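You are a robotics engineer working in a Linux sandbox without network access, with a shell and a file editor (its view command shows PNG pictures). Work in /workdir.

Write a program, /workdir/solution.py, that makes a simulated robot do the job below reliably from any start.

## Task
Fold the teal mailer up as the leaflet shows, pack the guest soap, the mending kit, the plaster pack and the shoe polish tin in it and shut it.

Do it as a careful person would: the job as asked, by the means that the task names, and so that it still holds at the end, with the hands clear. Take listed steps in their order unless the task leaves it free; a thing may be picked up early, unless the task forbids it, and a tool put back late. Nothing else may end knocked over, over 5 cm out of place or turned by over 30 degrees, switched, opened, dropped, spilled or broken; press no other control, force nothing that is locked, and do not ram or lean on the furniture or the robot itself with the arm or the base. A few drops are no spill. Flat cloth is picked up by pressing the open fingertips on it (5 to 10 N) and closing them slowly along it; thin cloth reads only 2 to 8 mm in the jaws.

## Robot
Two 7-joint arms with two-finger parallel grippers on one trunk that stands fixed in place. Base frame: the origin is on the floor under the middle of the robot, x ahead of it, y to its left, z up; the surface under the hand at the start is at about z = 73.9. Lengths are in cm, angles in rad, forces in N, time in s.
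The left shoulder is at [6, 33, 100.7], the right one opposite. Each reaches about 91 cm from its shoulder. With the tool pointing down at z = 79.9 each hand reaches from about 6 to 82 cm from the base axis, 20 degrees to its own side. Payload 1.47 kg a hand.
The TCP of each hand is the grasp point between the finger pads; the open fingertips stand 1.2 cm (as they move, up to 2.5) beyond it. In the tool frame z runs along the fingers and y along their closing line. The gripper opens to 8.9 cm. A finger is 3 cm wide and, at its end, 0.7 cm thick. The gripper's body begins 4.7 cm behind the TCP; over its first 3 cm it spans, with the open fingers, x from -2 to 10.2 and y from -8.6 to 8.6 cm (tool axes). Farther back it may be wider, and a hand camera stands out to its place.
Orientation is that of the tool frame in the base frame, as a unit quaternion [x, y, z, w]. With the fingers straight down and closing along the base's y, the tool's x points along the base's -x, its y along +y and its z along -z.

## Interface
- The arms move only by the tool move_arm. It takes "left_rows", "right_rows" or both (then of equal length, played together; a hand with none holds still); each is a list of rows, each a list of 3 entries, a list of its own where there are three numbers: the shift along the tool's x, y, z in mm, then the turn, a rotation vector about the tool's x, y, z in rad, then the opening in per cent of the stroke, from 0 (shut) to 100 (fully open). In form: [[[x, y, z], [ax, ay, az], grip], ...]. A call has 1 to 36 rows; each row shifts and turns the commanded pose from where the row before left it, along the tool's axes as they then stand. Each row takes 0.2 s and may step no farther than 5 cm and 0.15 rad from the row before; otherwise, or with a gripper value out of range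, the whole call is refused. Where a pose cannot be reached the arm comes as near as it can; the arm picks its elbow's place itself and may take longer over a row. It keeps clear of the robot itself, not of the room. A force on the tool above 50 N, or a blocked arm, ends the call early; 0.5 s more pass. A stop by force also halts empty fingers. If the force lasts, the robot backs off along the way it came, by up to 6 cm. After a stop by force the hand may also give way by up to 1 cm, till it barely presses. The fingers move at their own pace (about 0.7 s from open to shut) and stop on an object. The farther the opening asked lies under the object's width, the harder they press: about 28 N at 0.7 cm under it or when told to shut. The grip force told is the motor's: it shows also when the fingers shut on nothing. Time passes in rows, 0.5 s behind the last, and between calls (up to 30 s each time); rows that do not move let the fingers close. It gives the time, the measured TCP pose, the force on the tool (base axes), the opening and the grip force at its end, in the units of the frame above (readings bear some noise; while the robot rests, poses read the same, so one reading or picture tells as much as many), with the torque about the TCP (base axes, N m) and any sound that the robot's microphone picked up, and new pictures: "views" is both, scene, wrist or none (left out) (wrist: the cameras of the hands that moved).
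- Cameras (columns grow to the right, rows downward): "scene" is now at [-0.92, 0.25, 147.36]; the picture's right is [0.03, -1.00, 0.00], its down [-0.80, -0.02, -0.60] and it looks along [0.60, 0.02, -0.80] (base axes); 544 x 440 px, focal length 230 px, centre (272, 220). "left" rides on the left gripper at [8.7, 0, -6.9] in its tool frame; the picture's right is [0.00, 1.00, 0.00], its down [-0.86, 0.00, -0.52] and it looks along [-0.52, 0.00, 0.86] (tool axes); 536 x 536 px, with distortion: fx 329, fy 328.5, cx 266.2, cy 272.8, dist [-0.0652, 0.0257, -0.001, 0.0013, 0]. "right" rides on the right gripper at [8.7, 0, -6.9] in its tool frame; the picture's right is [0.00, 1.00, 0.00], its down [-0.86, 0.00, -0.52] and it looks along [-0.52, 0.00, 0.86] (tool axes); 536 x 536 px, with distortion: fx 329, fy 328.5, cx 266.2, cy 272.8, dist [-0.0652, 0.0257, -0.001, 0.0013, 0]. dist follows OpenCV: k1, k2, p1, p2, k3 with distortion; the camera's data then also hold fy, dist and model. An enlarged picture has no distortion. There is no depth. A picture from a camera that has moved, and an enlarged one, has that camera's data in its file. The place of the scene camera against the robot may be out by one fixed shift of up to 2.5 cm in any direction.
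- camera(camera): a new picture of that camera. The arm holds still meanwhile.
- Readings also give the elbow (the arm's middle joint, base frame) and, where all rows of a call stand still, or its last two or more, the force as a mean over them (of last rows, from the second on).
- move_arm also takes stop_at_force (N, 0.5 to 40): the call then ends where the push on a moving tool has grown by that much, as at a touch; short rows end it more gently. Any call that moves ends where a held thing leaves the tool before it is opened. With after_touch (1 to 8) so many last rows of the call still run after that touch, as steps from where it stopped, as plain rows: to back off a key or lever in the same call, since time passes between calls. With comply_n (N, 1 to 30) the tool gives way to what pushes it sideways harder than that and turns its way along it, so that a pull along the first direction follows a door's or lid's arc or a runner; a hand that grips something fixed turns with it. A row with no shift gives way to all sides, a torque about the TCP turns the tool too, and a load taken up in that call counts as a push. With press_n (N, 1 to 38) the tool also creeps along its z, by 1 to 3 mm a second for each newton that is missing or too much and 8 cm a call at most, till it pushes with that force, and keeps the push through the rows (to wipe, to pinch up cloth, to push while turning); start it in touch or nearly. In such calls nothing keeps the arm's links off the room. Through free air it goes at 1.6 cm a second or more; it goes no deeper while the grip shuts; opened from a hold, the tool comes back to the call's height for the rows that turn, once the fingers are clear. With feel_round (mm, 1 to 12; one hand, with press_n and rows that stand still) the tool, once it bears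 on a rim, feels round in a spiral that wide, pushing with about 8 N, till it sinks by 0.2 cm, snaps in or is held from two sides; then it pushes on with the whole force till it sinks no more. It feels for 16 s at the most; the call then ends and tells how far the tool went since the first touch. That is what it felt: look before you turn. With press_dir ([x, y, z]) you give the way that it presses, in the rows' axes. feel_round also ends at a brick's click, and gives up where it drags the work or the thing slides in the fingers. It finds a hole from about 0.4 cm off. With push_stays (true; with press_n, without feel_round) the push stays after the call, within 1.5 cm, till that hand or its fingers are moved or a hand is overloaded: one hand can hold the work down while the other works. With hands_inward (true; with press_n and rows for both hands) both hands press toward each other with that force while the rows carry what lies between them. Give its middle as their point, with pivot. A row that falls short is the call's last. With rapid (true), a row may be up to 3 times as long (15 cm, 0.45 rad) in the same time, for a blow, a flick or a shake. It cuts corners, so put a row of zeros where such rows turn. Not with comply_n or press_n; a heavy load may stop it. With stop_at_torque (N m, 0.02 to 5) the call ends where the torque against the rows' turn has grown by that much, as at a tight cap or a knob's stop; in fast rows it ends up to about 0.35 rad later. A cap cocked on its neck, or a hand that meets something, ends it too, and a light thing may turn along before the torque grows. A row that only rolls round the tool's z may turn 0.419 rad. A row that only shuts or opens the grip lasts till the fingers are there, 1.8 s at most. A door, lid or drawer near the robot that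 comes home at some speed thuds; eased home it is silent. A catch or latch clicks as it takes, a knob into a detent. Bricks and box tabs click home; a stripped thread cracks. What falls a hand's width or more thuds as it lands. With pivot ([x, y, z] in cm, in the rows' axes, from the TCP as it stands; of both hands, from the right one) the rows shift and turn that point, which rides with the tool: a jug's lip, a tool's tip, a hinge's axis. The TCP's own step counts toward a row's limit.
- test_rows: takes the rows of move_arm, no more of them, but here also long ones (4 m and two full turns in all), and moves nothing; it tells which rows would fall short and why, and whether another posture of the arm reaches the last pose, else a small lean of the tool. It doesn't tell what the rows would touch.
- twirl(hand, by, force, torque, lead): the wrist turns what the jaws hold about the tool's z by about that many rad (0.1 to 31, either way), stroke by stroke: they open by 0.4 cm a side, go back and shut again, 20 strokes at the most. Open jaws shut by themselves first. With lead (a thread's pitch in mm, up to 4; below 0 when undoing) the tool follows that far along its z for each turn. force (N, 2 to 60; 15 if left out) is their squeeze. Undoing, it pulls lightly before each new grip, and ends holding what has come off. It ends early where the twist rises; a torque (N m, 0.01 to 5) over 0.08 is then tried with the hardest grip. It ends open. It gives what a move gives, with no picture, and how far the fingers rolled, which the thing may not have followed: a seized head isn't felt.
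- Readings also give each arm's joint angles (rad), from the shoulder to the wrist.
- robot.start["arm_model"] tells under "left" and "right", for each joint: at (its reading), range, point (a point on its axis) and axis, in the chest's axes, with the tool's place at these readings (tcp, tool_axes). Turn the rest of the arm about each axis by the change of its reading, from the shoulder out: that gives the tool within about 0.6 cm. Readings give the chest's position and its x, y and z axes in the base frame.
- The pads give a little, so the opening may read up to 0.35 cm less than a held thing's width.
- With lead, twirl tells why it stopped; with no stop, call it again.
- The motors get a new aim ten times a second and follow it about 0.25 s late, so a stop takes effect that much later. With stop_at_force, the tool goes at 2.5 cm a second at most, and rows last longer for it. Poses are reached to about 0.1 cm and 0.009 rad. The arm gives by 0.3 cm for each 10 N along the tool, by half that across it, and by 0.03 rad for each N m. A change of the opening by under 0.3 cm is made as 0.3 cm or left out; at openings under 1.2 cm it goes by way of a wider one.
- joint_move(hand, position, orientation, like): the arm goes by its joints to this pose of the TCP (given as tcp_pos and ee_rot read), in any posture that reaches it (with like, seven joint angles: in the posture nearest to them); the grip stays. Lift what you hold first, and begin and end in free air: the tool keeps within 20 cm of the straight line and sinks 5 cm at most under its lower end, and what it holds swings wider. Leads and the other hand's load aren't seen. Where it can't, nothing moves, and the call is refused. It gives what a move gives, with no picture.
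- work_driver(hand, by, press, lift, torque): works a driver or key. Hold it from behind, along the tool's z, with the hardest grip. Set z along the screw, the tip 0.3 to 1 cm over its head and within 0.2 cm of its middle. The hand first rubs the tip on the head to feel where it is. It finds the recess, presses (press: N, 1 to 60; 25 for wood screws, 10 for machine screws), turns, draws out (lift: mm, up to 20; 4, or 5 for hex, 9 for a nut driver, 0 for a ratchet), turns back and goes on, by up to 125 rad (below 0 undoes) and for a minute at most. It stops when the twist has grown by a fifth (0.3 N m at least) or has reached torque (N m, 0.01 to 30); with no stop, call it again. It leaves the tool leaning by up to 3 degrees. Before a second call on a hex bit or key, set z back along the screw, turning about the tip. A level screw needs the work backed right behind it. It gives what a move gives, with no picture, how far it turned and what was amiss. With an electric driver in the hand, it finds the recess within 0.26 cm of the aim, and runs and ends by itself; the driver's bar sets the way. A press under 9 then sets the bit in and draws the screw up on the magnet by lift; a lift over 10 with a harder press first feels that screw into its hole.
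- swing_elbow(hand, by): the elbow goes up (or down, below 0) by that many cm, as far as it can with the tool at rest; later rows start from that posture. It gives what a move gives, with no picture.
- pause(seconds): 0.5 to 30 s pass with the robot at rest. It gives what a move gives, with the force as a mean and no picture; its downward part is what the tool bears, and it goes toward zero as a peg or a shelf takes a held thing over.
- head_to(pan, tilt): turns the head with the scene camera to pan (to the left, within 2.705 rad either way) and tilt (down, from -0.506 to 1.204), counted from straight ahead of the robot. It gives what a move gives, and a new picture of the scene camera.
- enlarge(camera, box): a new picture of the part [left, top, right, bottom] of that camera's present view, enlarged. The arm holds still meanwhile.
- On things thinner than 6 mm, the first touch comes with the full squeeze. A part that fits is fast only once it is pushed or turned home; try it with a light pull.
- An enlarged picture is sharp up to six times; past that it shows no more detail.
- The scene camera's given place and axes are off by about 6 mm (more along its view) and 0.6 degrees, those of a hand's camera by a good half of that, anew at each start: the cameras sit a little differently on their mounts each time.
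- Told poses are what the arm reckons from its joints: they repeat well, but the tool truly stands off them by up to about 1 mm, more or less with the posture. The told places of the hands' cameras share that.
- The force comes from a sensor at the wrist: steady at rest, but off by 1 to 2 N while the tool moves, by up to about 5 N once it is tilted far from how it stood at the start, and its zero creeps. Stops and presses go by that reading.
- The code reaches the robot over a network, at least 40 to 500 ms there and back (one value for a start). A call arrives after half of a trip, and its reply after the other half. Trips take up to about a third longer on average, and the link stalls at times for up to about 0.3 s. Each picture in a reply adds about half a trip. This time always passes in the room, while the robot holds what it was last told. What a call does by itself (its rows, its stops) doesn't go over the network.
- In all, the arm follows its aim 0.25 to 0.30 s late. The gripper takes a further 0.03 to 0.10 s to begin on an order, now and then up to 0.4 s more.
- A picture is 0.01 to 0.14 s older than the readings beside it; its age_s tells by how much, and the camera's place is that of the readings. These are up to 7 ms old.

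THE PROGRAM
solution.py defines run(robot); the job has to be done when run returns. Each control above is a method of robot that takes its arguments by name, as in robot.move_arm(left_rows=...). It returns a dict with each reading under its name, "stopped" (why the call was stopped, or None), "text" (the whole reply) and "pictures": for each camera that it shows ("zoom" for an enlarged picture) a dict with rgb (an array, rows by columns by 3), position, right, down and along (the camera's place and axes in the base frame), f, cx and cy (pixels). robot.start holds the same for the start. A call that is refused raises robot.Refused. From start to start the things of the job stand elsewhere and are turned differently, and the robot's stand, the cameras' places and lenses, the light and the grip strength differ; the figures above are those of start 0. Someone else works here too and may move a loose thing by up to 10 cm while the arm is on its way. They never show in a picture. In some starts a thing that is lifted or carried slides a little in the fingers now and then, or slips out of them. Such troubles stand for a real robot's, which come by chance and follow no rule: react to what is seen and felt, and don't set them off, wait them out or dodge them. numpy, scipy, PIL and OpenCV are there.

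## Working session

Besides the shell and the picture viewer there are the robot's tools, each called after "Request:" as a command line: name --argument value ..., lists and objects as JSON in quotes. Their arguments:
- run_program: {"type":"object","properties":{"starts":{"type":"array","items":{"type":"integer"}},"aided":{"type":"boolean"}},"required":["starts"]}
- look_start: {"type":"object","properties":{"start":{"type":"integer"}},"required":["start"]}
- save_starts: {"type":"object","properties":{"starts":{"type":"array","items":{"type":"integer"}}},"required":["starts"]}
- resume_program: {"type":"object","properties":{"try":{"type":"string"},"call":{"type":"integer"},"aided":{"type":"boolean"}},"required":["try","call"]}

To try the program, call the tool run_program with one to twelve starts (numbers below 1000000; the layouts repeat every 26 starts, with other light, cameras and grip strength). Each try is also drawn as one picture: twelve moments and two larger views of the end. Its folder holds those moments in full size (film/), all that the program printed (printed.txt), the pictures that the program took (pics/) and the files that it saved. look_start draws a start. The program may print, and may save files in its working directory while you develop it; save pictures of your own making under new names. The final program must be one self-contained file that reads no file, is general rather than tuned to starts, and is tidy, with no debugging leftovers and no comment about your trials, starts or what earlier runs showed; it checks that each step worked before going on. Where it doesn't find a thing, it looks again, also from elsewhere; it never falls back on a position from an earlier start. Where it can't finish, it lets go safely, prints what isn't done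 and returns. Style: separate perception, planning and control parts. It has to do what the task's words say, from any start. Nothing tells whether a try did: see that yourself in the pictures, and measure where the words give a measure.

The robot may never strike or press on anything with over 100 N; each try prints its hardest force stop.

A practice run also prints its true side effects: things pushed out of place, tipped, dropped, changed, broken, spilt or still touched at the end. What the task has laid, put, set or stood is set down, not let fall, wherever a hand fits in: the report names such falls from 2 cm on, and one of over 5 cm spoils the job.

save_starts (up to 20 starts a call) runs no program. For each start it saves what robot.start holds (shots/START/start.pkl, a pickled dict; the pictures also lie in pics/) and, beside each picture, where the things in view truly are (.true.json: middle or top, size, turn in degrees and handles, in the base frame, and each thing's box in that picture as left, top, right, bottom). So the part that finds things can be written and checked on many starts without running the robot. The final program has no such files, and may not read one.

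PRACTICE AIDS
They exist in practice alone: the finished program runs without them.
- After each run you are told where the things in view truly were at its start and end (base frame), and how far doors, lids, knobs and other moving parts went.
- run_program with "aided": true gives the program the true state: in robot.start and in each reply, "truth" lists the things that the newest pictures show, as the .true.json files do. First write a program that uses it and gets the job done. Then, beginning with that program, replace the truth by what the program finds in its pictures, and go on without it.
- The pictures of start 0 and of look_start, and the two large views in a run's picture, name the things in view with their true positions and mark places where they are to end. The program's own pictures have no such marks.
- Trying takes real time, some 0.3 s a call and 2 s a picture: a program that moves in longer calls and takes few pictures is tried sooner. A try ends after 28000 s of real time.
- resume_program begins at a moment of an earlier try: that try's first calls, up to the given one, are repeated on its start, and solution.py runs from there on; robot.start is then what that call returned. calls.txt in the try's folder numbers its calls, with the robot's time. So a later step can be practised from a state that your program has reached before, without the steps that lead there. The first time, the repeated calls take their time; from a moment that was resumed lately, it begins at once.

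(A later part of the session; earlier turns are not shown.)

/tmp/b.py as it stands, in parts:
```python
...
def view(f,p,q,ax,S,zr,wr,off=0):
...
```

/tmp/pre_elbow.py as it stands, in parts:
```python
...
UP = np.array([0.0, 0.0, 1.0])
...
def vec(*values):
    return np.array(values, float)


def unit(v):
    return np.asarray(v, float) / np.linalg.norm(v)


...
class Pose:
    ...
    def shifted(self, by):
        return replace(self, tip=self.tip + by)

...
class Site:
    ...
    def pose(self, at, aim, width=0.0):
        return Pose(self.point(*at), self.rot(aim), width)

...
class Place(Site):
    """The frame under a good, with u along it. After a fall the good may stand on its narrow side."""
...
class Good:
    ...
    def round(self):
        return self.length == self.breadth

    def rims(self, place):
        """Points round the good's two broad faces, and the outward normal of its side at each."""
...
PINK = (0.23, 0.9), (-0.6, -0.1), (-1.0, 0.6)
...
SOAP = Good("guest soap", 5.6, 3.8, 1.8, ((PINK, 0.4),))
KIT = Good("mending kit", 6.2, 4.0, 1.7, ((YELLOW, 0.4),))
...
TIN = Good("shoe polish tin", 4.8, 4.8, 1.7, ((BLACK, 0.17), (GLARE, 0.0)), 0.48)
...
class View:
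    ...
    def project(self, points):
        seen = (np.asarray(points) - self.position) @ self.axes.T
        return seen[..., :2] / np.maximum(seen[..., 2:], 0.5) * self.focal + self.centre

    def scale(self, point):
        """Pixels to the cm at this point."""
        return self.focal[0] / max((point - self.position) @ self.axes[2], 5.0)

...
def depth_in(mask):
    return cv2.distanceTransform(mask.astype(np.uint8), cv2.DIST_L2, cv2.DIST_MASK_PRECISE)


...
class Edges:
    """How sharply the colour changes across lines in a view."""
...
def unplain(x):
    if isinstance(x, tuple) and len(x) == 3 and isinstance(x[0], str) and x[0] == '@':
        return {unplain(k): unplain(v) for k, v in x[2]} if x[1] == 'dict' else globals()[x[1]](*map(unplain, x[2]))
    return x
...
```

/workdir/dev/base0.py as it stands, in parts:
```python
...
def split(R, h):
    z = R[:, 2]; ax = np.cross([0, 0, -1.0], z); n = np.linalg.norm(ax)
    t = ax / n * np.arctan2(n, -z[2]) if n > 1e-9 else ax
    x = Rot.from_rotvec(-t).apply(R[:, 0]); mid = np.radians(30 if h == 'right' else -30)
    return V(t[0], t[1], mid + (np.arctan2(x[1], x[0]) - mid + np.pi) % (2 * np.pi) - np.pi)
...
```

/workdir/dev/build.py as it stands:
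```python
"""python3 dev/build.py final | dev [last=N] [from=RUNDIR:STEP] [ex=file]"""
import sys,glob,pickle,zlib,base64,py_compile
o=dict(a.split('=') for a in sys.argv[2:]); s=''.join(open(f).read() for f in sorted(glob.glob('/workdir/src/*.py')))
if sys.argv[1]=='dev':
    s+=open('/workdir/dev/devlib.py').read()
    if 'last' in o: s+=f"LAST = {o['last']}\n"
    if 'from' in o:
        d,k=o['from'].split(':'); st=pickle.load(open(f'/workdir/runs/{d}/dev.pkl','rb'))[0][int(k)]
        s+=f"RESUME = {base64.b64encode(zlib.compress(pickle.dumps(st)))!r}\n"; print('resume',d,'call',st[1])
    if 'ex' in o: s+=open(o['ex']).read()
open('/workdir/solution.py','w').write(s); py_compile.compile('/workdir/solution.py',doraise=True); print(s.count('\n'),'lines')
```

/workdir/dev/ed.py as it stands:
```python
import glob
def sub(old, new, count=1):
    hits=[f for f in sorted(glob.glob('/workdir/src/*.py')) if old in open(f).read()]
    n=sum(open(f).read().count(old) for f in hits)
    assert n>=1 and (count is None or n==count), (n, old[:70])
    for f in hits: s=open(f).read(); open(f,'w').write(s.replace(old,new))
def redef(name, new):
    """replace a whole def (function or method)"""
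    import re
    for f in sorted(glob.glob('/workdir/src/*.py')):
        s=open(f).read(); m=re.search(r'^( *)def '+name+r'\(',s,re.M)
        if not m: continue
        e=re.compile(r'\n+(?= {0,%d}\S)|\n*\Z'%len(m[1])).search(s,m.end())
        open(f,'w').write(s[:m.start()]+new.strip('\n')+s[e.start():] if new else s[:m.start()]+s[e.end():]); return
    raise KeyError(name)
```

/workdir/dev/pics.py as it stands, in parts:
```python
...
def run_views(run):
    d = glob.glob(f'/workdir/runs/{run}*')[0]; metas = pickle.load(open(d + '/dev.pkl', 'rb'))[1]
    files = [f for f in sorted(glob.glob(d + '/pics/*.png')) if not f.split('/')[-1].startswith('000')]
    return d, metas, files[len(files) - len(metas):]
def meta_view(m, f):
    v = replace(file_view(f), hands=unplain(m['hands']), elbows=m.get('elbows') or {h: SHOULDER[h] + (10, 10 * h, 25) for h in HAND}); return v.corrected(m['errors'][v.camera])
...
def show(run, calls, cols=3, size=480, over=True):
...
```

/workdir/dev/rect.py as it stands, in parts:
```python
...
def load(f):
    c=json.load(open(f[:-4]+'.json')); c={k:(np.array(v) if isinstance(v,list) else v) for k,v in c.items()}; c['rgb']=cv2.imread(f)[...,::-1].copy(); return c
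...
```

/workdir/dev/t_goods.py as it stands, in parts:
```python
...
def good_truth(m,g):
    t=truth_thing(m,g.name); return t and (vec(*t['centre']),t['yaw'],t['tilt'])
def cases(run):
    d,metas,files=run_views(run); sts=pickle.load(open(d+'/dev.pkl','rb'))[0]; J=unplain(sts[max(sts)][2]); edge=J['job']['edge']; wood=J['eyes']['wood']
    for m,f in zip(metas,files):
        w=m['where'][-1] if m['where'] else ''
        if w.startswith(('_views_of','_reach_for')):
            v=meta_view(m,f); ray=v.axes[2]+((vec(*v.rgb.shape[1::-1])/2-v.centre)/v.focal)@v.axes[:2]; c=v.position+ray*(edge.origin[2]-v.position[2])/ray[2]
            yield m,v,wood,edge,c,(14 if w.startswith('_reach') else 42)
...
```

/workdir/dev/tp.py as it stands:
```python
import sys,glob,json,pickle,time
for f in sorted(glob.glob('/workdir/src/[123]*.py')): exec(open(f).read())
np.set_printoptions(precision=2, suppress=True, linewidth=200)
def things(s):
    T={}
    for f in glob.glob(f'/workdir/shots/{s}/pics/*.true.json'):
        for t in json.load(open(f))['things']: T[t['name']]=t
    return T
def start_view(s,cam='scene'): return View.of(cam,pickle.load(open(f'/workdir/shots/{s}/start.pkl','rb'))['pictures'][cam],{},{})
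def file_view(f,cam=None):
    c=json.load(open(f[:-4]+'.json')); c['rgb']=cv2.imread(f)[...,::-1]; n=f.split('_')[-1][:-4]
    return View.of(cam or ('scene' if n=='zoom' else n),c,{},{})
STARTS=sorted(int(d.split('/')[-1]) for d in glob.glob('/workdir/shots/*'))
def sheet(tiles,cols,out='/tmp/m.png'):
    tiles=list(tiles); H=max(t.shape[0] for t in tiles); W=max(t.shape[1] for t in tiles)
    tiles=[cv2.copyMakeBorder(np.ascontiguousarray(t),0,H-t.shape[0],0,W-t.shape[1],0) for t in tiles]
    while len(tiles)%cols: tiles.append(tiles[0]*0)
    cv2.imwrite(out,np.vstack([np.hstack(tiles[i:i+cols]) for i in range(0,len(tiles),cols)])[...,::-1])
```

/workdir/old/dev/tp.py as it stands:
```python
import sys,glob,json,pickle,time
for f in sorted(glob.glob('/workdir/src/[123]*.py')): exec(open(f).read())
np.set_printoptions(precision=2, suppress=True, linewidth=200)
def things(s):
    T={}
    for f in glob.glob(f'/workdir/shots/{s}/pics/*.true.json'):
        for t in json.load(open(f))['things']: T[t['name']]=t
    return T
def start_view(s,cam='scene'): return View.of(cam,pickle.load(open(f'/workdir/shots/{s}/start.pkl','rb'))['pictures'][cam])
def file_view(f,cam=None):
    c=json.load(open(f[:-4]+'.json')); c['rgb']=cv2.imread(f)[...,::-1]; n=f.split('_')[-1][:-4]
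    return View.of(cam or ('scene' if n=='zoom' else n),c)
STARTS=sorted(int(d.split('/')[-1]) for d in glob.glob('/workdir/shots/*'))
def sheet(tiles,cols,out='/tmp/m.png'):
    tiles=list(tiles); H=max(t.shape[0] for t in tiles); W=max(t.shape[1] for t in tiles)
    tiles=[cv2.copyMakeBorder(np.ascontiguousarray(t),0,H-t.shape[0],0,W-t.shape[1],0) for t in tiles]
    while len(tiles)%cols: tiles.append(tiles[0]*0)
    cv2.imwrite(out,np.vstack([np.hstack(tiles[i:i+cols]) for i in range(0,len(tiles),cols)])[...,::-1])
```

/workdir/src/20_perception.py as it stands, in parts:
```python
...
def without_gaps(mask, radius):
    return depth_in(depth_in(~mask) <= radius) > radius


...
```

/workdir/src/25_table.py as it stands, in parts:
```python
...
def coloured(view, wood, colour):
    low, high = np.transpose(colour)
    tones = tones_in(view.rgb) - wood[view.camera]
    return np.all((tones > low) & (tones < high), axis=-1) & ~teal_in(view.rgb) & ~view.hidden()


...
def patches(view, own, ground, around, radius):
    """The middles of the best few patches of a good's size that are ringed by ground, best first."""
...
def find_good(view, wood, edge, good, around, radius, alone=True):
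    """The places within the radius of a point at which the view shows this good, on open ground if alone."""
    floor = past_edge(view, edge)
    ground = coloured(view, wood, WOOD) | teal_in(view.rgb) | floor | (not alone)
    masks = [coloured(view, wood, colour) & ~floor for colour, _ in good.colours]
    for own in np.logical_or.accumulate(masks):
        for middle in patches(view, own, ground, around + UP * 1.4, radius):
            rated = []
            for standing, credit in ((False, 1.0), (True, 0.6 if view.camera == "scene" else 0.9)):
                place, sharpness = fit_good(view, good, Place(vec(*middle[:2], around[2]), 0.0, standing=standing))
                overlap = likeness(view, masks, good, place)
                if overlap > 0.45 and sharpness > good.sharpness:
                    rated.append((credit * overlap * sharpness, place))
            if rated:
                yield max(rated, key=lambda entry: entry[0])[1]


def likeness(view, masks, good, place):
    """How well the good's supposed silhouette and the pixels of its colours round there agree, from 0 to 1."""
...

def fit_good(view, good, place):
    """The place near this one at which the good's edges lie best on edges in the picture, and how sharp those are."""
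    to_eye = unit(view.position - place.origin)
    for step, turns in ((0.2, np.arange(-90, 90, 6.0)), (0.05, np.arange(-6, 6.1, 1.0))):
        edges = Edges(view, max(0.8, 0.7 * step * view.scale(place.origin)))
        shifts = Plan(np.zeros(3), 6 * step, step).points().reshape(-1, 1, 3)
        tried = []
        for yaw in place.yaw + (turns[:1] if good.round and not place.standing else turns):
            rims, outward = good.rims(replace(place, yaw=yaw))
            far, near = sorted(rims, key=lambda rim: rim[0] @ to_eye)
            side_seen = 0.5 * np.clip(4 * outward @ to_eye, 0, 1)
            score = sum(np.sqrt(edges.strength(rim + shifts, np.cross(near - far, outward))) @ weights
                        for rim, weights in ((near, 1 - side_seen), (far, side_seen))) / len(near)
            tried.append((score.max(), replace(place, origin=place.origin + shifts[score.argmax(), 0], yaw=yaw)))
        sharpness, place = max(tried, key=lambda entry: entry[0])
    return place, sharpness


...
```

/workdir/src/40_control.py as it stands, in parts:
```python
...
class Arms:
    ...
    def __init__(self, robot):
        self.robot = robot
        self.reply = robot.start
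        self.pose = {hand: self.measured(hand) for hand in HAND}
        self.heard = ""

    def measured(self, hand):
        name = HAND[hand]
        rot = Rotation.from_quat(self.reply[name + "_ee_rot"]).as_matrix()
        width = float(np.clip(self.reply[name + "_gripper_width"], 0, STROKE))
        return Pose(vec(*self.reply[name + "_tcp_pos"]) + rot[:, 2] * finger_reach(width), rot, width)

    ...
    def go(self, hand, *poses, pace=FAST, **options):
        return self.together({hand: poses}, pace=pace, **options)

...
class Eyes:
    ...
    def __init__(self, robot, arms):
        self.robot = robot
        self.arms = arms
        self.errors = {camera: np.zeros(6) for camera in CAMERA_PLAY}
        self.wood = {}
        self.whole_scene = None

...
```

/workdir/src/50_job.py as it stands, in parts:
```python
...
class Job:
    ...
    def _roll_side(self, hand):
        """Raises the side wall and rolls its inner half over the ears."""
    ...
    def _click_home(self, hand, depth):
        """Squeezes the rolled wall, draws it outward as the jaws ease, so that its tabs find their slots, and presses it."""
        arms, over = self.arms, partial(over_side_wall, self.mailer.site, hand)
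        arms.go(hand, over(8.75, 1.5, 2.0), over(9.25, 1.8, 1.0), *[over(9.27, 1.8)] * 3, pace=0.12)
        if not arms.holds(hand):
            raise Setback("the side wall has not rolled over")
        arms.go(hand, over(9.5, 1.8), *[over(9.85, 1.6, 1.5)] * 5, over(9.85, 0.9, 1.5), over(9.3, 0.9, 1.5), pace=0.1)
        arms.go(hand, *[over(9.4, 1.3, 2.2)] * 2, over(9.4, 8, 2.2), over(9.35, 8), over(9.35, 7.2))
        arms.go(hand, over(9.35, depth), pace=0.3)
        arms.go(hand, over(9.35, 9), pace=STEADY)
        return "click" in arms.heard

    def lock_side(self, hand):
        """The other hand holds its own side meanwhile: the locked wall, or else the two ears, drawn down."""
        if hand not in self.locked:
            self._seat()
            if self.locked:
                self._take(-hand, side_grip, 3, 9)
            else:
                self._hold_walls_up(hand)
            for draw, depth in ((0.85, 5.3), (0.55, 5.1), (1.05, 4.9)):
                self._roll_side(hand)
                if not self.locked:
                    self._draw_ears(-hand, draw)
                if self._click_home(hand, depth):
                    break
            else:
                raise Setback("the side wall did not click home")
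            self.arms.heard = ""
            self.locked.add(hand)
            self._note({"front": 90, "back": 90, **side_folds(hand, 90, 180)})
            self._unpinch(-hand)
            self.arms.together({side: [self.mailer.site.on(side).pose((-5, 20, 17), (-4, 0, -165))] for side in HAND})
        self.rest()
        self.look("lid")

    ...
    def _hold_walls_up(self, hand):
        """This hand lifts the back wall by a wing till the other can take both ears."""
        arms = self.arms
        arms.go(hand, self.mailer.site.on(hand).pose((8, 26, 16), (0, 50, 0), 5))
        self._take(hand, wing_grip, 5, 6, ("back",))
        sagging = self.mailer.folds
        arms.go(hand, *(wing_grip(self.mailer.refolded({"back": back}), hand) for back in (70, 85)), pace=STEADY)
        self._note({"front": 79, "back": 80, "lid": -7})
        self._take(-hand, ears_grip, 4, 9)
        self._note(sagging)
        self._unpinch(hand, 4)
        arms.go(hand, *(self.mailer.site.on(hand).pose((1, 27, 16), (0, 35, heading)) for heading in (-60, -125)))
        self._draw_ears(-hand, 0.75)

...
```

```bash
cd /workdir && cat dev/pics.py; dev/t 045_start20 9 2 | head -5 | cut -c1-100; python3 - <<'EOF'
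exec(open('/workdir/dev/pics.py').read())
show('045_start20',[259,261],2,400)
EOF
```

```text
"""exec: run_views(run) -> list of (meta, View) for the program's pictures"""
exec(open('/workdir/dev/tp.py').read())
for f in sorted(glob.glob('/workdir/src/[4-6]*.py')) + ['/workdir/dev/devlib.py']: exec(compile(open(f).read(), f, 'exec'))
np.set_printoptions(precision=2, suppress=True, linewidth=200)
def run_views(run):
    d = glob.glob(f'/workdir/runs/{run}*')[0]; metas = pickle.load(open(d + '/dev.pkl', 'rb'))[1]
    files = [f for f in sorted(glob.glob(d + '/pics/*.png')) if not f.split('/')[-1].startswith('000')]
    return d, metas, files[len(files) - len(metas):]
def meta_view(m, f):
    v = replace(file_view(f), hands=unplain(m['hands']), elbows=m.get('elbows') or {h: SHOULDER[h] + (10, 10 * h, 25) for h in HAND}); return v.corrected(m['errors'][v.camera])
def truth_mailer(m):
    est = unplain(m['mailer']); return Mailer(truth_site(m, est.site.origin[2]), {**est.folds, **m['known']})
def overlay(v, mailer, col=(255, 0, 0), im=None):
    im = v.rgb.copy() if im is None else im
    for f in mailer.faces(v.position): cv2.polylines(im, [np.int32(np.round(v.project(f) * 16))], True, col, 1, cv2.LINE_AA, 4)
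    return im
def show(run, calls, cols=3, size=480, over=True):
    d, metas, files = run_views(run); tiles = []
    for m, f in zip(metas, files):
        if m['call'] in calls:
            v = meta_view(m, f); im = overlay(v, truth_mailer(m) if m['truth'] else unplain(m['mailer'])) if over else v.rgb.copy()
            if over: k = v.hidden(); im[k] = im[k] * 0.8 + np.uint8([50, 50, 0])
            s = size / max(im.shape[:2]); im = cv2.resize(im, None, fx=s, fy=s, interpolation=cv2.INTER_AREA); cv2.putText(im, str(m['call']), (3, 14), 0, .5, (255, 0, 0)); tiles.append(im)
    sheet(tiles, cols)
258 _reach_for:566 [-1.2,0.2,0.9,2.4,0.2,1.1,0.5][39.62,35.52,82.34]g0 [-1.1,-0.1,0.9,2.0,0.1,1.1,-0
260 _reach_for:566 [-0.9,-0.3,1.3,2.6,-0.2,0.8,-0.9][36.98,29.03,82.27]g0 [-1.1,-0.1,0.9,2.0,0.1,1.1
262 _reach_for:566 [-1.2,0.2,1.0,2.4,0.1,1.1,0.6][39.77,35.51,82.34]g0 [-1.1,-0.1,0.9,2.0,0.1,1.1,-0
264 _reach_for:566 [-0.9,-0.3,1.3,2.6,-0.2,0.8,-1.0][36.99,29.48,82.32]g0 [-1.1,-0.1,0.9,2.0,0.1,1.1
266 _reach_for:566 [-1.2,0.2,1.0,2.3,0.1,1.1,0.6][39.81,35.49,82.34]g0 [-1.1,-0.1,0.9,2.0,0.1,1.1,-0
```

View /tmp/m.png

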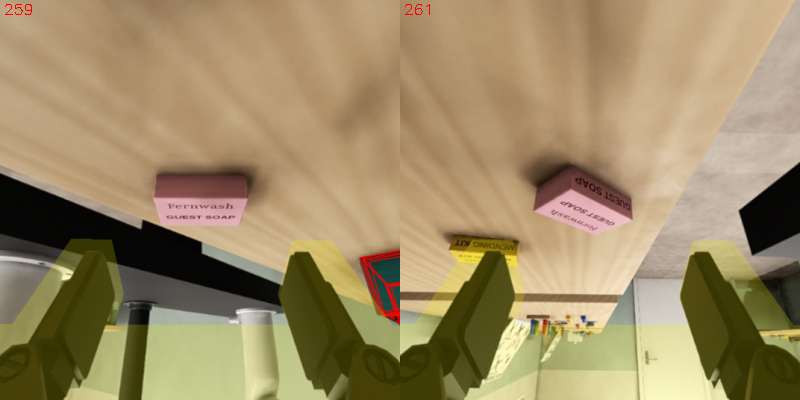

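```bash
cd /workdir && sed -n 1,74p src/25_table.py; cat dev/t_goods.py; python3 - <<'EOF'
exec(open('/workdir/dev/pics.py').read())
d,metas,files=run_views('045_start20'); st=unplain(pickle.load(open(d+'/dev.pkl','rb'))[0][9][2]); edge=st['job']['edge']
for m,f in zip(metas,files):
    if m['call'] in (259,261):
        v=meta_view(m,f); around=vec(37.6,32.9,edge.origin[2])
        print(m['call'],list(find_good(v,m['wood'],edge,SOAP,around,14)))
        masks=[coloured(v,m['wood'],PINK)]
        print(list(patches(v,masks[0],np.ones_like(masks[0]),around+UP*1.4,14)))
        p,s=fit_good(v,SOAP,Place(around,0)); print(p,s,likeness(v,masks,SOAP,p))
EOF
```

```text
def tones_in(rgb):
    """How pink, yellow and light each pixel is. Red that is burnt out hides some of the pink."""
    red, green, blue = np.moveaxis(np.log(cv2.GaussianBlur(rgb.astype(np.float32), (0, 0), 0.7) + 12), -1, 0)
    burnt = (rgb[..., 0] > 247) * np.clip(2 * (blue - green), 0, 0.1)
    return np.dstack([red + blue - 2 * green + burnt, green - blue, green])


def wood_tone(views, around):
    """The tone that one camera gives to the table round a point."""
    ring = [around + turn(UP, angle)[:, 0] * 30 for angle in range(0, 360, 20)]
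    tones = np.vstack([tones_in(view.rgb)[fill(view.rgb.shape, [view.project(ring)]) & ~teal_in(view.rgb)
                                          & ~view.hidden()] for view in views])
    return np.median(tones[tones[:, 1] >= np.percentile(tones[:, 1], 35)], axis=0)


def coloured(view, wood, colour):
    low, high = np.transpose(colour)
    tones = tones_in(view.rgb) - wood[view.camera]
    return np.all((tones > low) & (tones < high), axis=-1) & ~teal_in(view.rgb) & ~view.hidden()


class Edges:
    """How sharply the colour changes across lines in a view."""

    def __init__(self, view, blur):
        image = cv2.GaussianBlur(np.log(view.rgb.astype(np.float32) + 25), (0, 0), blur)
        across, down = (cv2.Sobel(image, -1, *way, scale=blur / 3.2) for way in ((1, 0), (0, 1)))
        self.view = view
        self.tensor = [np.sum(part, axis=-1) for part in (across * across, across * down, down * down)]

    def strength(self, points, tangents):
        line = self.view.project(points + 0.1 * tangents) - self.view.project(points)
        x, y = np.moveaxis(line / (np.linalg.norm(line, axis=-1, keepdims=True) + 1e-9), -1, 0)
        xx, xy, yy = (self.view.sample(part, points) for part in self.tensor)
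        return np.sqrt(np.maximum(xx * y * y - 2 * xy * x * y + yy * x * x, 0))


def flap_angle(view, mailer, flap):
    """How far a flap is folded, from the cut edges that it turns to the camera."""
    edges = Edges(view, max(0.8, 0.15 * view.scale(mailer.site.origin)))
    panel, (rim, outward) = PANELS[flap], RIMS[flap]
    free = np.abs((rim - panel.crease) @ panel.axis[::-1]) > 1.0
    sharpness = {}
    for angle in range(-30, 136, 3):
        rot, shift = mailer.refolded({flap: angle}).frames()[flap]
        points, normals = np.insert(rim, 2, CARD / 2, axis=1) @ rot.T + shift, outward @ rot[:, :2].T
        weights = free * np.maximum(normals @ unit(view.position - points[0]), 0)
        sharpness[angle] = np.sqrt(edges.strength(points, np.cross(rot[:, 2], normals))) @ weights / (weights.sum() + 1)
    return max(sharpness, key=sharpness.get)


def patches(view, own, ground, around, radius):
    """The middles of the best few patches of a good's size that are ringed by ground, best first."""
    plan = Plan(around, radius + 6, 0.4)
    reach = np.linalg.norm(Plan(np.zeros(3), 6, plan.cell).points(), axis=-1)
    core, ring = ((part / part.sum()).astype(np.float32) for part in (reach < 2.3, (reach > 4.2) & (reach < 6)))
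    points = plan.points()
    score = (cv2.filter2D(plan.share(view, own), -1, core - 2 * ring) * (apart(points, around) < radius)
             * cv2.filter2D(plan.share(view, ground), -1, ring) ** 2)
    while score.max() > 0.25:
        best = points[np.unravel_index(score.argmax(), score.shape)]
        score[apart(points, best) < 4] = 0
        yield best


def past_edge(view, edge):
    """The pixels that look past the table's front edge."""
    normal = view.axes @ np.cross(edge.direction(0, 1, 0), edge.origin - view.position)
    pixels = np.dstack(np.indices(view.rgb.shape[:2])[::-1])
    return (pixels - view.centre) / view.focal @ normal[:2] + normal[2] > 0


"""re-run every goods search of these runs: dev/t_goods.py RUN.."""
exec(open('/workdir/dev/pics.py').read())
def good_truth(m,g):
    t=truth_thing(m,g.name); return t and (vec(*t['centre']),t['yaw'],t['tilt'])
def cases(run):
    d,metas,files=run_views(run); sts=pickle.load(open(d+'/dev.pkl','rb'))[0]; J=unplain(sts[max(sts)][2]); edge=J['job']['edge']; wood=J['eyes']['wood']
    for m,f in zip(metas,files):
        w=m['where'][-1] if m['where'] else ''
        if w.startswith(('_views_of','_reach_for')):
            v=meta_view(m,f); ray=v.axes[2]+((vec(*v.rgb.shape[1::-1])/2-v.centre)/v.focal)@v.axes[:2]; c=v.position+ray*(edge.origin[2]-v.position[2])/ray[2]
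            yield m,v,wood,edge,c,(14 if w.startswith('_reach') else 42)
if __name__=='__main__' and len(sys.argv)>1:
  for run in sys.argv[1:]:
    out='';ok=0
    for m,v,wood,edge,c,r in cases(run):
        for g in GOODS:
            p=next(find_good(v,wood,edge,g,c,r),None); t=good_truth(m,g); vis=t and apart(t[0],c)<r-3 and np.all(abs(v.project(t[0])/v.rgb.shape[1::-1]-.5)<.43) and not v.sample(v.hidden()*1.,t[0][None])[0]
            if p and t and apart(p.origin,t[0])<(1 if r>14 else .4) and p.standing==(45<t[2]<135) and (g.round or abs(wrap(p.yaw-t[1],180))<(12 if r>14 else 4)): ok+=1
            elif p: out+=f" {m['call']}{v.camera[0]}:{g.name[:2]} BAD{p.origin[:2].round(1)}y{p.yaw:.0f}{'S'*p.standing}"+(f"({t[0][:2]}y{t[1]:.0f}t{t[2]})" if t else '')
            elif vis: out+=f" {m['call']}{v.camera[0]}:{g.name[:2]} miss"
    print(run,'ok',ok,out)
259 [Place(origin=array([36.7 , 32.65, 74.72]), yaw=np.float64(5.0), side=1, standing=False)]
[array([37.2 , 32.9 , 76.12])]
Place(origin=array([36.7 , 32.65, 74.72]), yaw=np.float64(5.0), side=1, standing=False) 0.5067951065449061 0.7117808219178082
261 [Place(origin=array([37.7 , 33.  , 74.72]), yaw=np.float64(-40.0), side=1, standing=False)]
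[array([37.6 , 33.3 , 76.12])]
Place(origin=array([37.7 , 33.  , 74.72]), yaw=np.float64(-40.0), side=1, standing=False) 0.5094977480854663 0.782022203652859
```

```bash
cd /workdir && R="042_start0 042_start5 042_start9 043_start6 043_start11 043_start13 044_start4 045_start3 045_start17 045_start20 045_start7"; time (for r in $R; do python3 dev/t_goods.py $r & done; wait); cat > /tmp/e3.py <<'EOF'
exec(open('/workdir/dev/ed.py').read())
sub('''place, sharpness = fit_good(view, good, Place(vec(*middle[:2], around[2]), 0.0, standing=standing))''','''place, sharpness = fit_good(view, masks, good, Place(vec(*middle[:2], around[2]), 0.0, standing=standing))''')
sub('def fit_good(view, good, place):','def fit_good(view, masks, good, place):')
sub('''        sharpness, place = max(tried, key=lambda entry: entry[0])
''','''        sharpness, place = max(tried, key=lambda entry: entry[0] * (step < 0.1 or 0.1 + likeness(view, masks, good, entry[1])))
''')
redef('_draw_ears', '''
    def _draw_ears(self, hand):
        """The arm gives under the walls' spring, so the draw goes by where the hand is measured to be.

        Too little leaves the ears in the side wall's way, and too much brings the front wall under it.
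        """
        grip = self.arms.pose[hand]
        for draw in np.arange(1.0, 2.05, 0.2):
            self.arms.go(hand, grip.shifted(-UP * draw), pace=0.25)
            if grip.tip[2] - self.arms.measured(hand).tip[2] > 0.72:
                break
        self.arms.go(hand, grip.shifted(-UP * 0.95), pace=0.25)
''')
sub('self._draw_ears(-hand, 0.75)','self._draw_ears(-hand)')
sub('''            for draw, depth in ((0.85, 5.3), (0.55, 5.1), (1.05, 4.9)):
                self._roll_side(hand)
                if not self.locked:
                    self._draw_ears(-hand, draw)
                if self._click_home(hand, depth):
''','''            for depth in (5.3, 5.0):
                self._roll_side(hand)
                if self._click_home(hand, depth):
''')
sub('over(9.35, ','over(9.05, ',4)
EOF
python3 /tmp/e3.py; time (for r in $R; do python3 dev/t_goods.py $r & done; wait); nproc; grep -n "def hidden" -A14 src/20_perception.py
```

```text
045_start3 ok 10 
044_start4 ok 10  302l:me BAD[74.8 43. ]y40([75.1 42.7]y-140t0)
043_start6 ok 11  22s:pl BAD[56.4 22.4]y40([ 66.1 -36.9]y150t0)
045_start17 ok 11  279r:pl BAD[ 60.6 -35.4]y56([ 60.3 -35.1]y56t0)
043_start13 ok 13  223l:me BAD[67.4 31.5]y-93([67.5 30.7]y-82t0) 262r:sh miss
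043_start11 ok 12 
042_start0 ok 19  267l:me BAD[50.  24.8]y79
042_start9 ok 15  22s:sh miss
045_start7 ok 14  254s:sh BAD[ 60.1 -33.4]y60S([ 61.1 -34.3]y23t0)
042_start5 ok 19  244s:me BAD[53.  31.5]y31([53.4 33.2]y-59t0) 273s:me BAD[48.7  4.2]y-90S([47.3  4.2]y-89t0)
045_start20 ok 19  25r:pl BAD[ 66.  -23.9]y53([ 66.2 -23.5]y52t0) 40r:sh BAD[ 45.1 -29.1]y-96([ 44.8 -28.8]y126t0) 259l:gu BAD[36.7 32.7]y5([37.6 32.9]y-40t0) 263l:gu BAD[36.7 32.6]y5([37.6 32.9]y-40t0) 267l:gu BAD[36.7 32.7]y4([37.6 32.9]y-40t0) 276l:gu BAD[36.7 32.6]y6([37.6 32.9]y-40t0) 280l:gu BAD[36.7 32.2]y4([37.6 32.9]y-40t0) 290l:gu BAD[36.8 32.6]y5([37.6 32.9]y-40t0) 294l:gu BAD[36.8 32.6]y6([37.6 32.9]y-40t0) 298l:gu BAD[36.7 32.7]y5([37.6 32.9]y-40t0) 307l:gu BAD[36.8 32.6]y5([37.6 32.9]y-40t0) 311l:gu BAD[36.8 32.7]y5([37.6 32.9]y-40t0) 321l:gu BAD[36.8 32.7]y5([37.6 32.9]y-40t0) 325l:gu BAD[36.7 32.7]y5([37.6 32.9]y-40t0) 329l:gu BAD[36.7 32.6]y5([37.6 32.9]y-40t0)
045_start3 ok 10 
044_start4 ok 10  302l:me BAD[74.8 43. ]y40([75.1 42.7]y-140t0)
043_start6 ok 11  22s:pl BAD[56.4 22.4]y40([ 66.1 -36.9]y150t0) 266r:sh BAD[ 54.8 -35.4]y-55S([ 53.7 -36.3]y-112t0)
043_start11 ok 12 
045_start17 ok 11  279r:pl BAD[ 60.6 -35.4]y56([ 60.3 -35.1]y56t0)
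043_start13 ok 13  223l:me BAD[67.4 31.5]y-93([67.5 30.7]y-82t0) 262r:sh miss
045_start7 ok 14  254s:sh BAD[ 60.1 -33.4]y60S([ 61.1 -34.3]y23t0)
042_start0 ok 19  267l:me BAD[50.  24.8]y79
042_start9 ok 15  22s:sh miss
042_start5 ok 20  244s:me BAD[53.5 31.8]y33([53.4 33.2]y-59t0)
045_start20 ok 30  25r:pl BAD[ 66.  -23.9]y53([ 66.2 -23.5]y52t0) 40r:sh BAD[ 45.1 -29.1]y-96([ 44.8 -28.8]y126t0) 276l:gu BAD[36.7 32.6]y6([37.6 32.9]y-40t0) 307l:gu BAD[36.8 32.6]y5([37.6 32.9]y-40t0)
2
42:    def hidden(self):
43-        """The pixels that the hands and forearms cover."""
44-        hulls = []
45-        for hand, pose in self.hands.items():
46-            parts = hand_hulls(pose) + forearm_hulls(pose, self.elbows[hand])
47-            in_front = [hull for hull in parts if np.mean((hull - self.position) @ self.axes[2]) > 3]
48-            hulls += hand_hulls(pose)[1:] if HAND[hand] == self.camera else in_front
49-        return fill(self.rgb.shape, [cv2.convexHull(self.project(hull).astype(np.float32)) for hull in hulls])
50-
51-    def sample(self, image, points):
52-        pixels = self.project(points)
53-        return ndimage.map_coordinates(image, [pixels[..., 1], pixels[..., 0]], order=1, mode="nearest")
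54-
55-
56-@dataclass(frozen=True)
real	2m25.693s
user	3m51.257s
sys	0m9.734s

real	3m5.071s
user	4m59.977s
sys	0m10.086s
```

```bash
cd /workdir && cat > /tmp/e4.py <<'EOF'
exec(open('/workdir/dev/ed.py').read())
sub('''key=lambda entry: entry[0] * (step < 0.1 or 0.1 + likeness(view, masks, good, entry[1])))''','''key=lambda entry: entry[0])''')
sub('''    def __init__(self, view, blur):''','''    def __init__(self, view, blur, region=True):''')
sub('''[np.sum(part, axis=-1) for part in (across * across''','''[np.sum(part, axis=-1) * region for part in (across * across''')
sub('''    to_eye = unit(view.position - place.origin)
    for step, turns''','''    to_eye, scale = unit(view.position - place.origin), view.scale(place.origin)
    patch = ndimage.binary_opening(np.any(masks, axis=0), iterations=max(1, round(0.1 * scale)))
    by_own_colour = depth_in(~patch) < 0.7 * scale
    for step, turns''')
sub('''Edges(view, max(0.8, 0.7 * step * view.scale(place.origin)))''','''Edges(view, max(0.8, 0.7 * step * scale), by_own_colour)''')
EOF
python3 /tmp/e4.py;  R="042_start0 042_start5 042_start9 043_start6 043_start11 043_start13 044_start4 045_start3 045_start17 045_start20 045_start7"; (for r in $R; do python3 dev/t_goods.py $r & done; wait)
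```

```text
045_start3 ok 10 
044_start4 ok 10  302l:me BAD[74.8 43. ]y40([75.1 42.7]y-140t0)
045_start17 ok 11  279r:pl BAD[ 60.6 -35.4]y56([ 60.3 -35.1]y56t0)
043_start11 ok 12 
043_start6 ok 11  22s:pl BAD[56.4 22.4]y40([ 66.1 -36.9]y150t0)
043_start13 ok 14  262r:sh miss
042_start0 ok 19  267l:me BAD[50.  24.8]y79
042_start9 ok 15  22s:sh miss
045_start7 ok 14  254s:sh BAD[ 60.1 -33.4]y60S([ 61.1 -34.3]y23t0)
042_start5 ok 20  244s:me BAD[53.  31.5]y31([53.4 33.2]y-59t0)
045_start20 ok 23  25r:pl BAD[ 66.  -23.9]y53([ 66.2 -23.5]y52t0) 40r:sh BAD[ 45.1 -29.1]y-96([ 44.8 -28.8]y126t0) 263l:gu BAD[36.8 32.6]y7([37.6 32.9]y-40t0) 276l:gu BAD[36.7 32.6]y7([37.6 32.9]y-40t0) 290l:gu BAD[36.8 32.7]y4([37.6 32.9]y-40t0) 294l:gu BAD[36.8 32.7]y3([37.6 32.9]y-40t0) 298l:gu BAD[36.8 32.7]y3([37.6 32.9]y-40t0) 307l:gu BAD[36.8 32.8]y2([37.6 32.9]y-40t0) 311l:gu BAD[36.8 32.7]y4([37.6 32.9]y-40t0) 321l:gu BAD[36.8 32.8]y2([37.6 32.9]y-40t0) 325l:gu BAD[36.8 32.8]y2([37.6 32.9]y-40t0)
```

```bash
cd /workdir && cat > /tmp/g.py <<'EOF'
exec(open('/workdir/dev/t_goods.py').read().split("if __name__")[0])
tiles=[]
for run,call,g in (('045_start20',263,SOAP),('043_start13',262,TIN),('042_start0',267,KIT)):
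  for m,v,wood,edge,c,r in cases(run):
    if m['call']==call:
        im=v.rgb.copy(); p=next(find_good(v,wood,edge,g,c,r),None); t=good_truth(m,g)
        own=np.any([coloured(v,wood,col) for col,_ in g.colours],axis=0)
        cv2.drawContours(im,cv2.findContours(own.astype(np.uint8),cv2.RETR_LIST,cv2.CHAIN_APPROX_NONE)[0],-1,(0,0,255),1)
        for q,col in ((p,(255,0,0)),(t and Place(vec(*t[0][:2],c[2]),t[1]),(0,255,0))):
            if q:
                for rim in g.rims(q)[0]: cv2.polylines(im,[np.int32(v.project(rim))],True,col,1)
        x,y=np.clip(np.int32(v.project(p.origin if p else t[0])),130,400); tiles.append(cv2.resize(im[y-130:y+130,x-130:x+130],(330,330)))
sheet(tiles,3)
EOF
python3 /tmp/g.py
```

```text
(no output)
```

View /tmp/m.png

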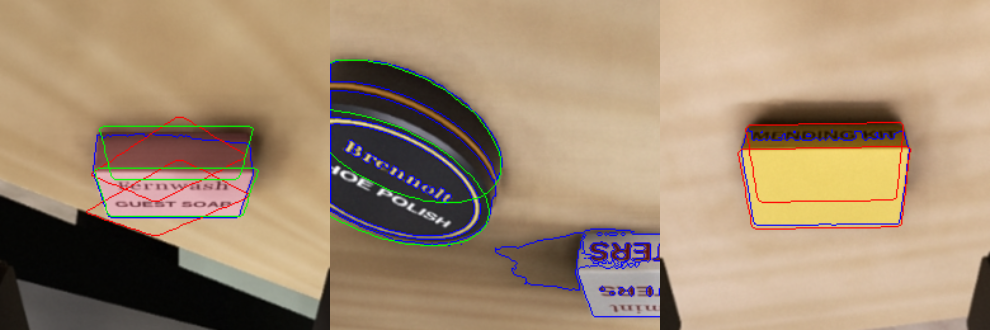

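```bash
cd /workdir && grep -n "def without_gaps" -A5 src/20_perception.py; cat > /tmp/e5.py <<'EOF'
exec(open('/workdir/dev/ed.py').read())
sub('''    """How sharply the colour changes across lines in a view."""''','''    """How sharply the colour changes across lines in a view; the border of a given patch counts as such a change."""''')
sub('''    def __init__(self, view, blur, region=True):
        image = cv2.GaussianBlur(np.log(view.rgb.astype(np.float32) + 25), (0, 0), blur)''','''    def __init__(self, view, blur, *patch):
        image = cv2.GaussianBlur(np.dstack([np.log(view.rgb + 25.0), *patch]).astype(np.float32), (0, 0), blur)''')
sub('''[np.sum(part, axis=-1) * region for part in (across * across''','''[np.sum(part, axis=-1) for part in (across * across''')
sub('''    patch = ndimage.binary_opening(np.any(masks, axis=0), iterations=max(1, round(0.1 * scale)))
    by_own_colour = depth_in(~patch) < 0.7 * scale
    for step, turns in ((0.2, np.arange(-90, 90, 6.0)), (0.05, np.arange(-6, 6.1, 1.0))):
        edges = Edges(view, max(0.8, 0.7 * step * scale), by_own_colour)''','''    own = without_gaps(np.any(masks, axis=0), max(1, round(0.2 * scale)))
    for step, turns, *patch in ((0.2, np.arange(-90, 90, 6.0), own), (0.05, np.arange(-6, 6.1, 1.0))):
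        edges = Edges(view, max(0.8, 0.7 * step * scale), *patch)''')
EOF
python3 /tmp/e5.py;  R="042_start0 042_start5 042_start9 043_start6 043_start11 043_start13 044_start4 045_start3 045_start17 045_start20 045_start7"; (for r in $R; do python3 dev/t_goods.py $r & done; wait)
```

```text
96:def without_gaps(mask, radius):
97-    return depth_in(depth_in(~mask) <= radius) > radius
98-
99-
100-def teal_in(rgb):
101-    red, green, blue = np.moveaxis(cv2.GaussianBlur(rgb.astype(np.float32), (0, 0), 0.7), -1, 0)
045_start3 ok 10 
043_start6 ok 11  22s:pl BAD[56.4 22.4]y40([ 66.1 -36.9]y150t0)
044_start4 ok 10  302l:me BAD[74.8 43. ]y40([75.1 42.7]y-140t0)
043_start13 ok 13  223l:me BAD[67.4 31.5]y-93([67.5 30.7]y-82t0) 262r:sh miss
043_start11 ok 12 
045_start17 ok 11  279r:pl BAD[ 60.6 -35.4]y56([ 60.3 -35.1]y56t0)
042_start9 ok 15  22s:sh miss
042_start0 ok 19  267l:me BAD[50.  24.8]y79
045_start7 ok 14  254s:sh BAD[ 60.1 -33.4]y60S([ 61.1 -34.3]y23t0)
042_start5 ok 19  244s:me BAD[53.  31.5]y31([53.4 33.2]y-59t0) 273s:me BAD[50.3  4.3]y-90([47.3  4.2]y-89t0)
045_start20 ok 32  25r:pl BAD[ 66.  -23.9]y53([ 66.2 -23.5]y52t0) 40r:sh BAD[ 45.1 -29.1]y-96([ 44.8 -28.8]y126t0)
```

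```bash
cd /workdir && python3 dev/off.py 38 0 6 7 2>&1 | tail -5 | cut -c1-150; python3 dev/build.py dev
```

```text
  _roll_side 436  r.link/outerR:0.2@1 r.link/topR:0.2@1
  _click_home 441  r.link/innerR:-0.1@1 r.link/topR:-0.1@2 r.link/outerR:-0.0@2 r.link/front earR:-0.0@2
  _click_home 444  r.link/innerR:-0.1@0 r.link/topR:-0.1@0 r.link/front earR:-0.1@0 r.link/outerR:-0.0@0
  _click_home 445  r.link/innerR:-0.1@0
167s
1969 lines
```

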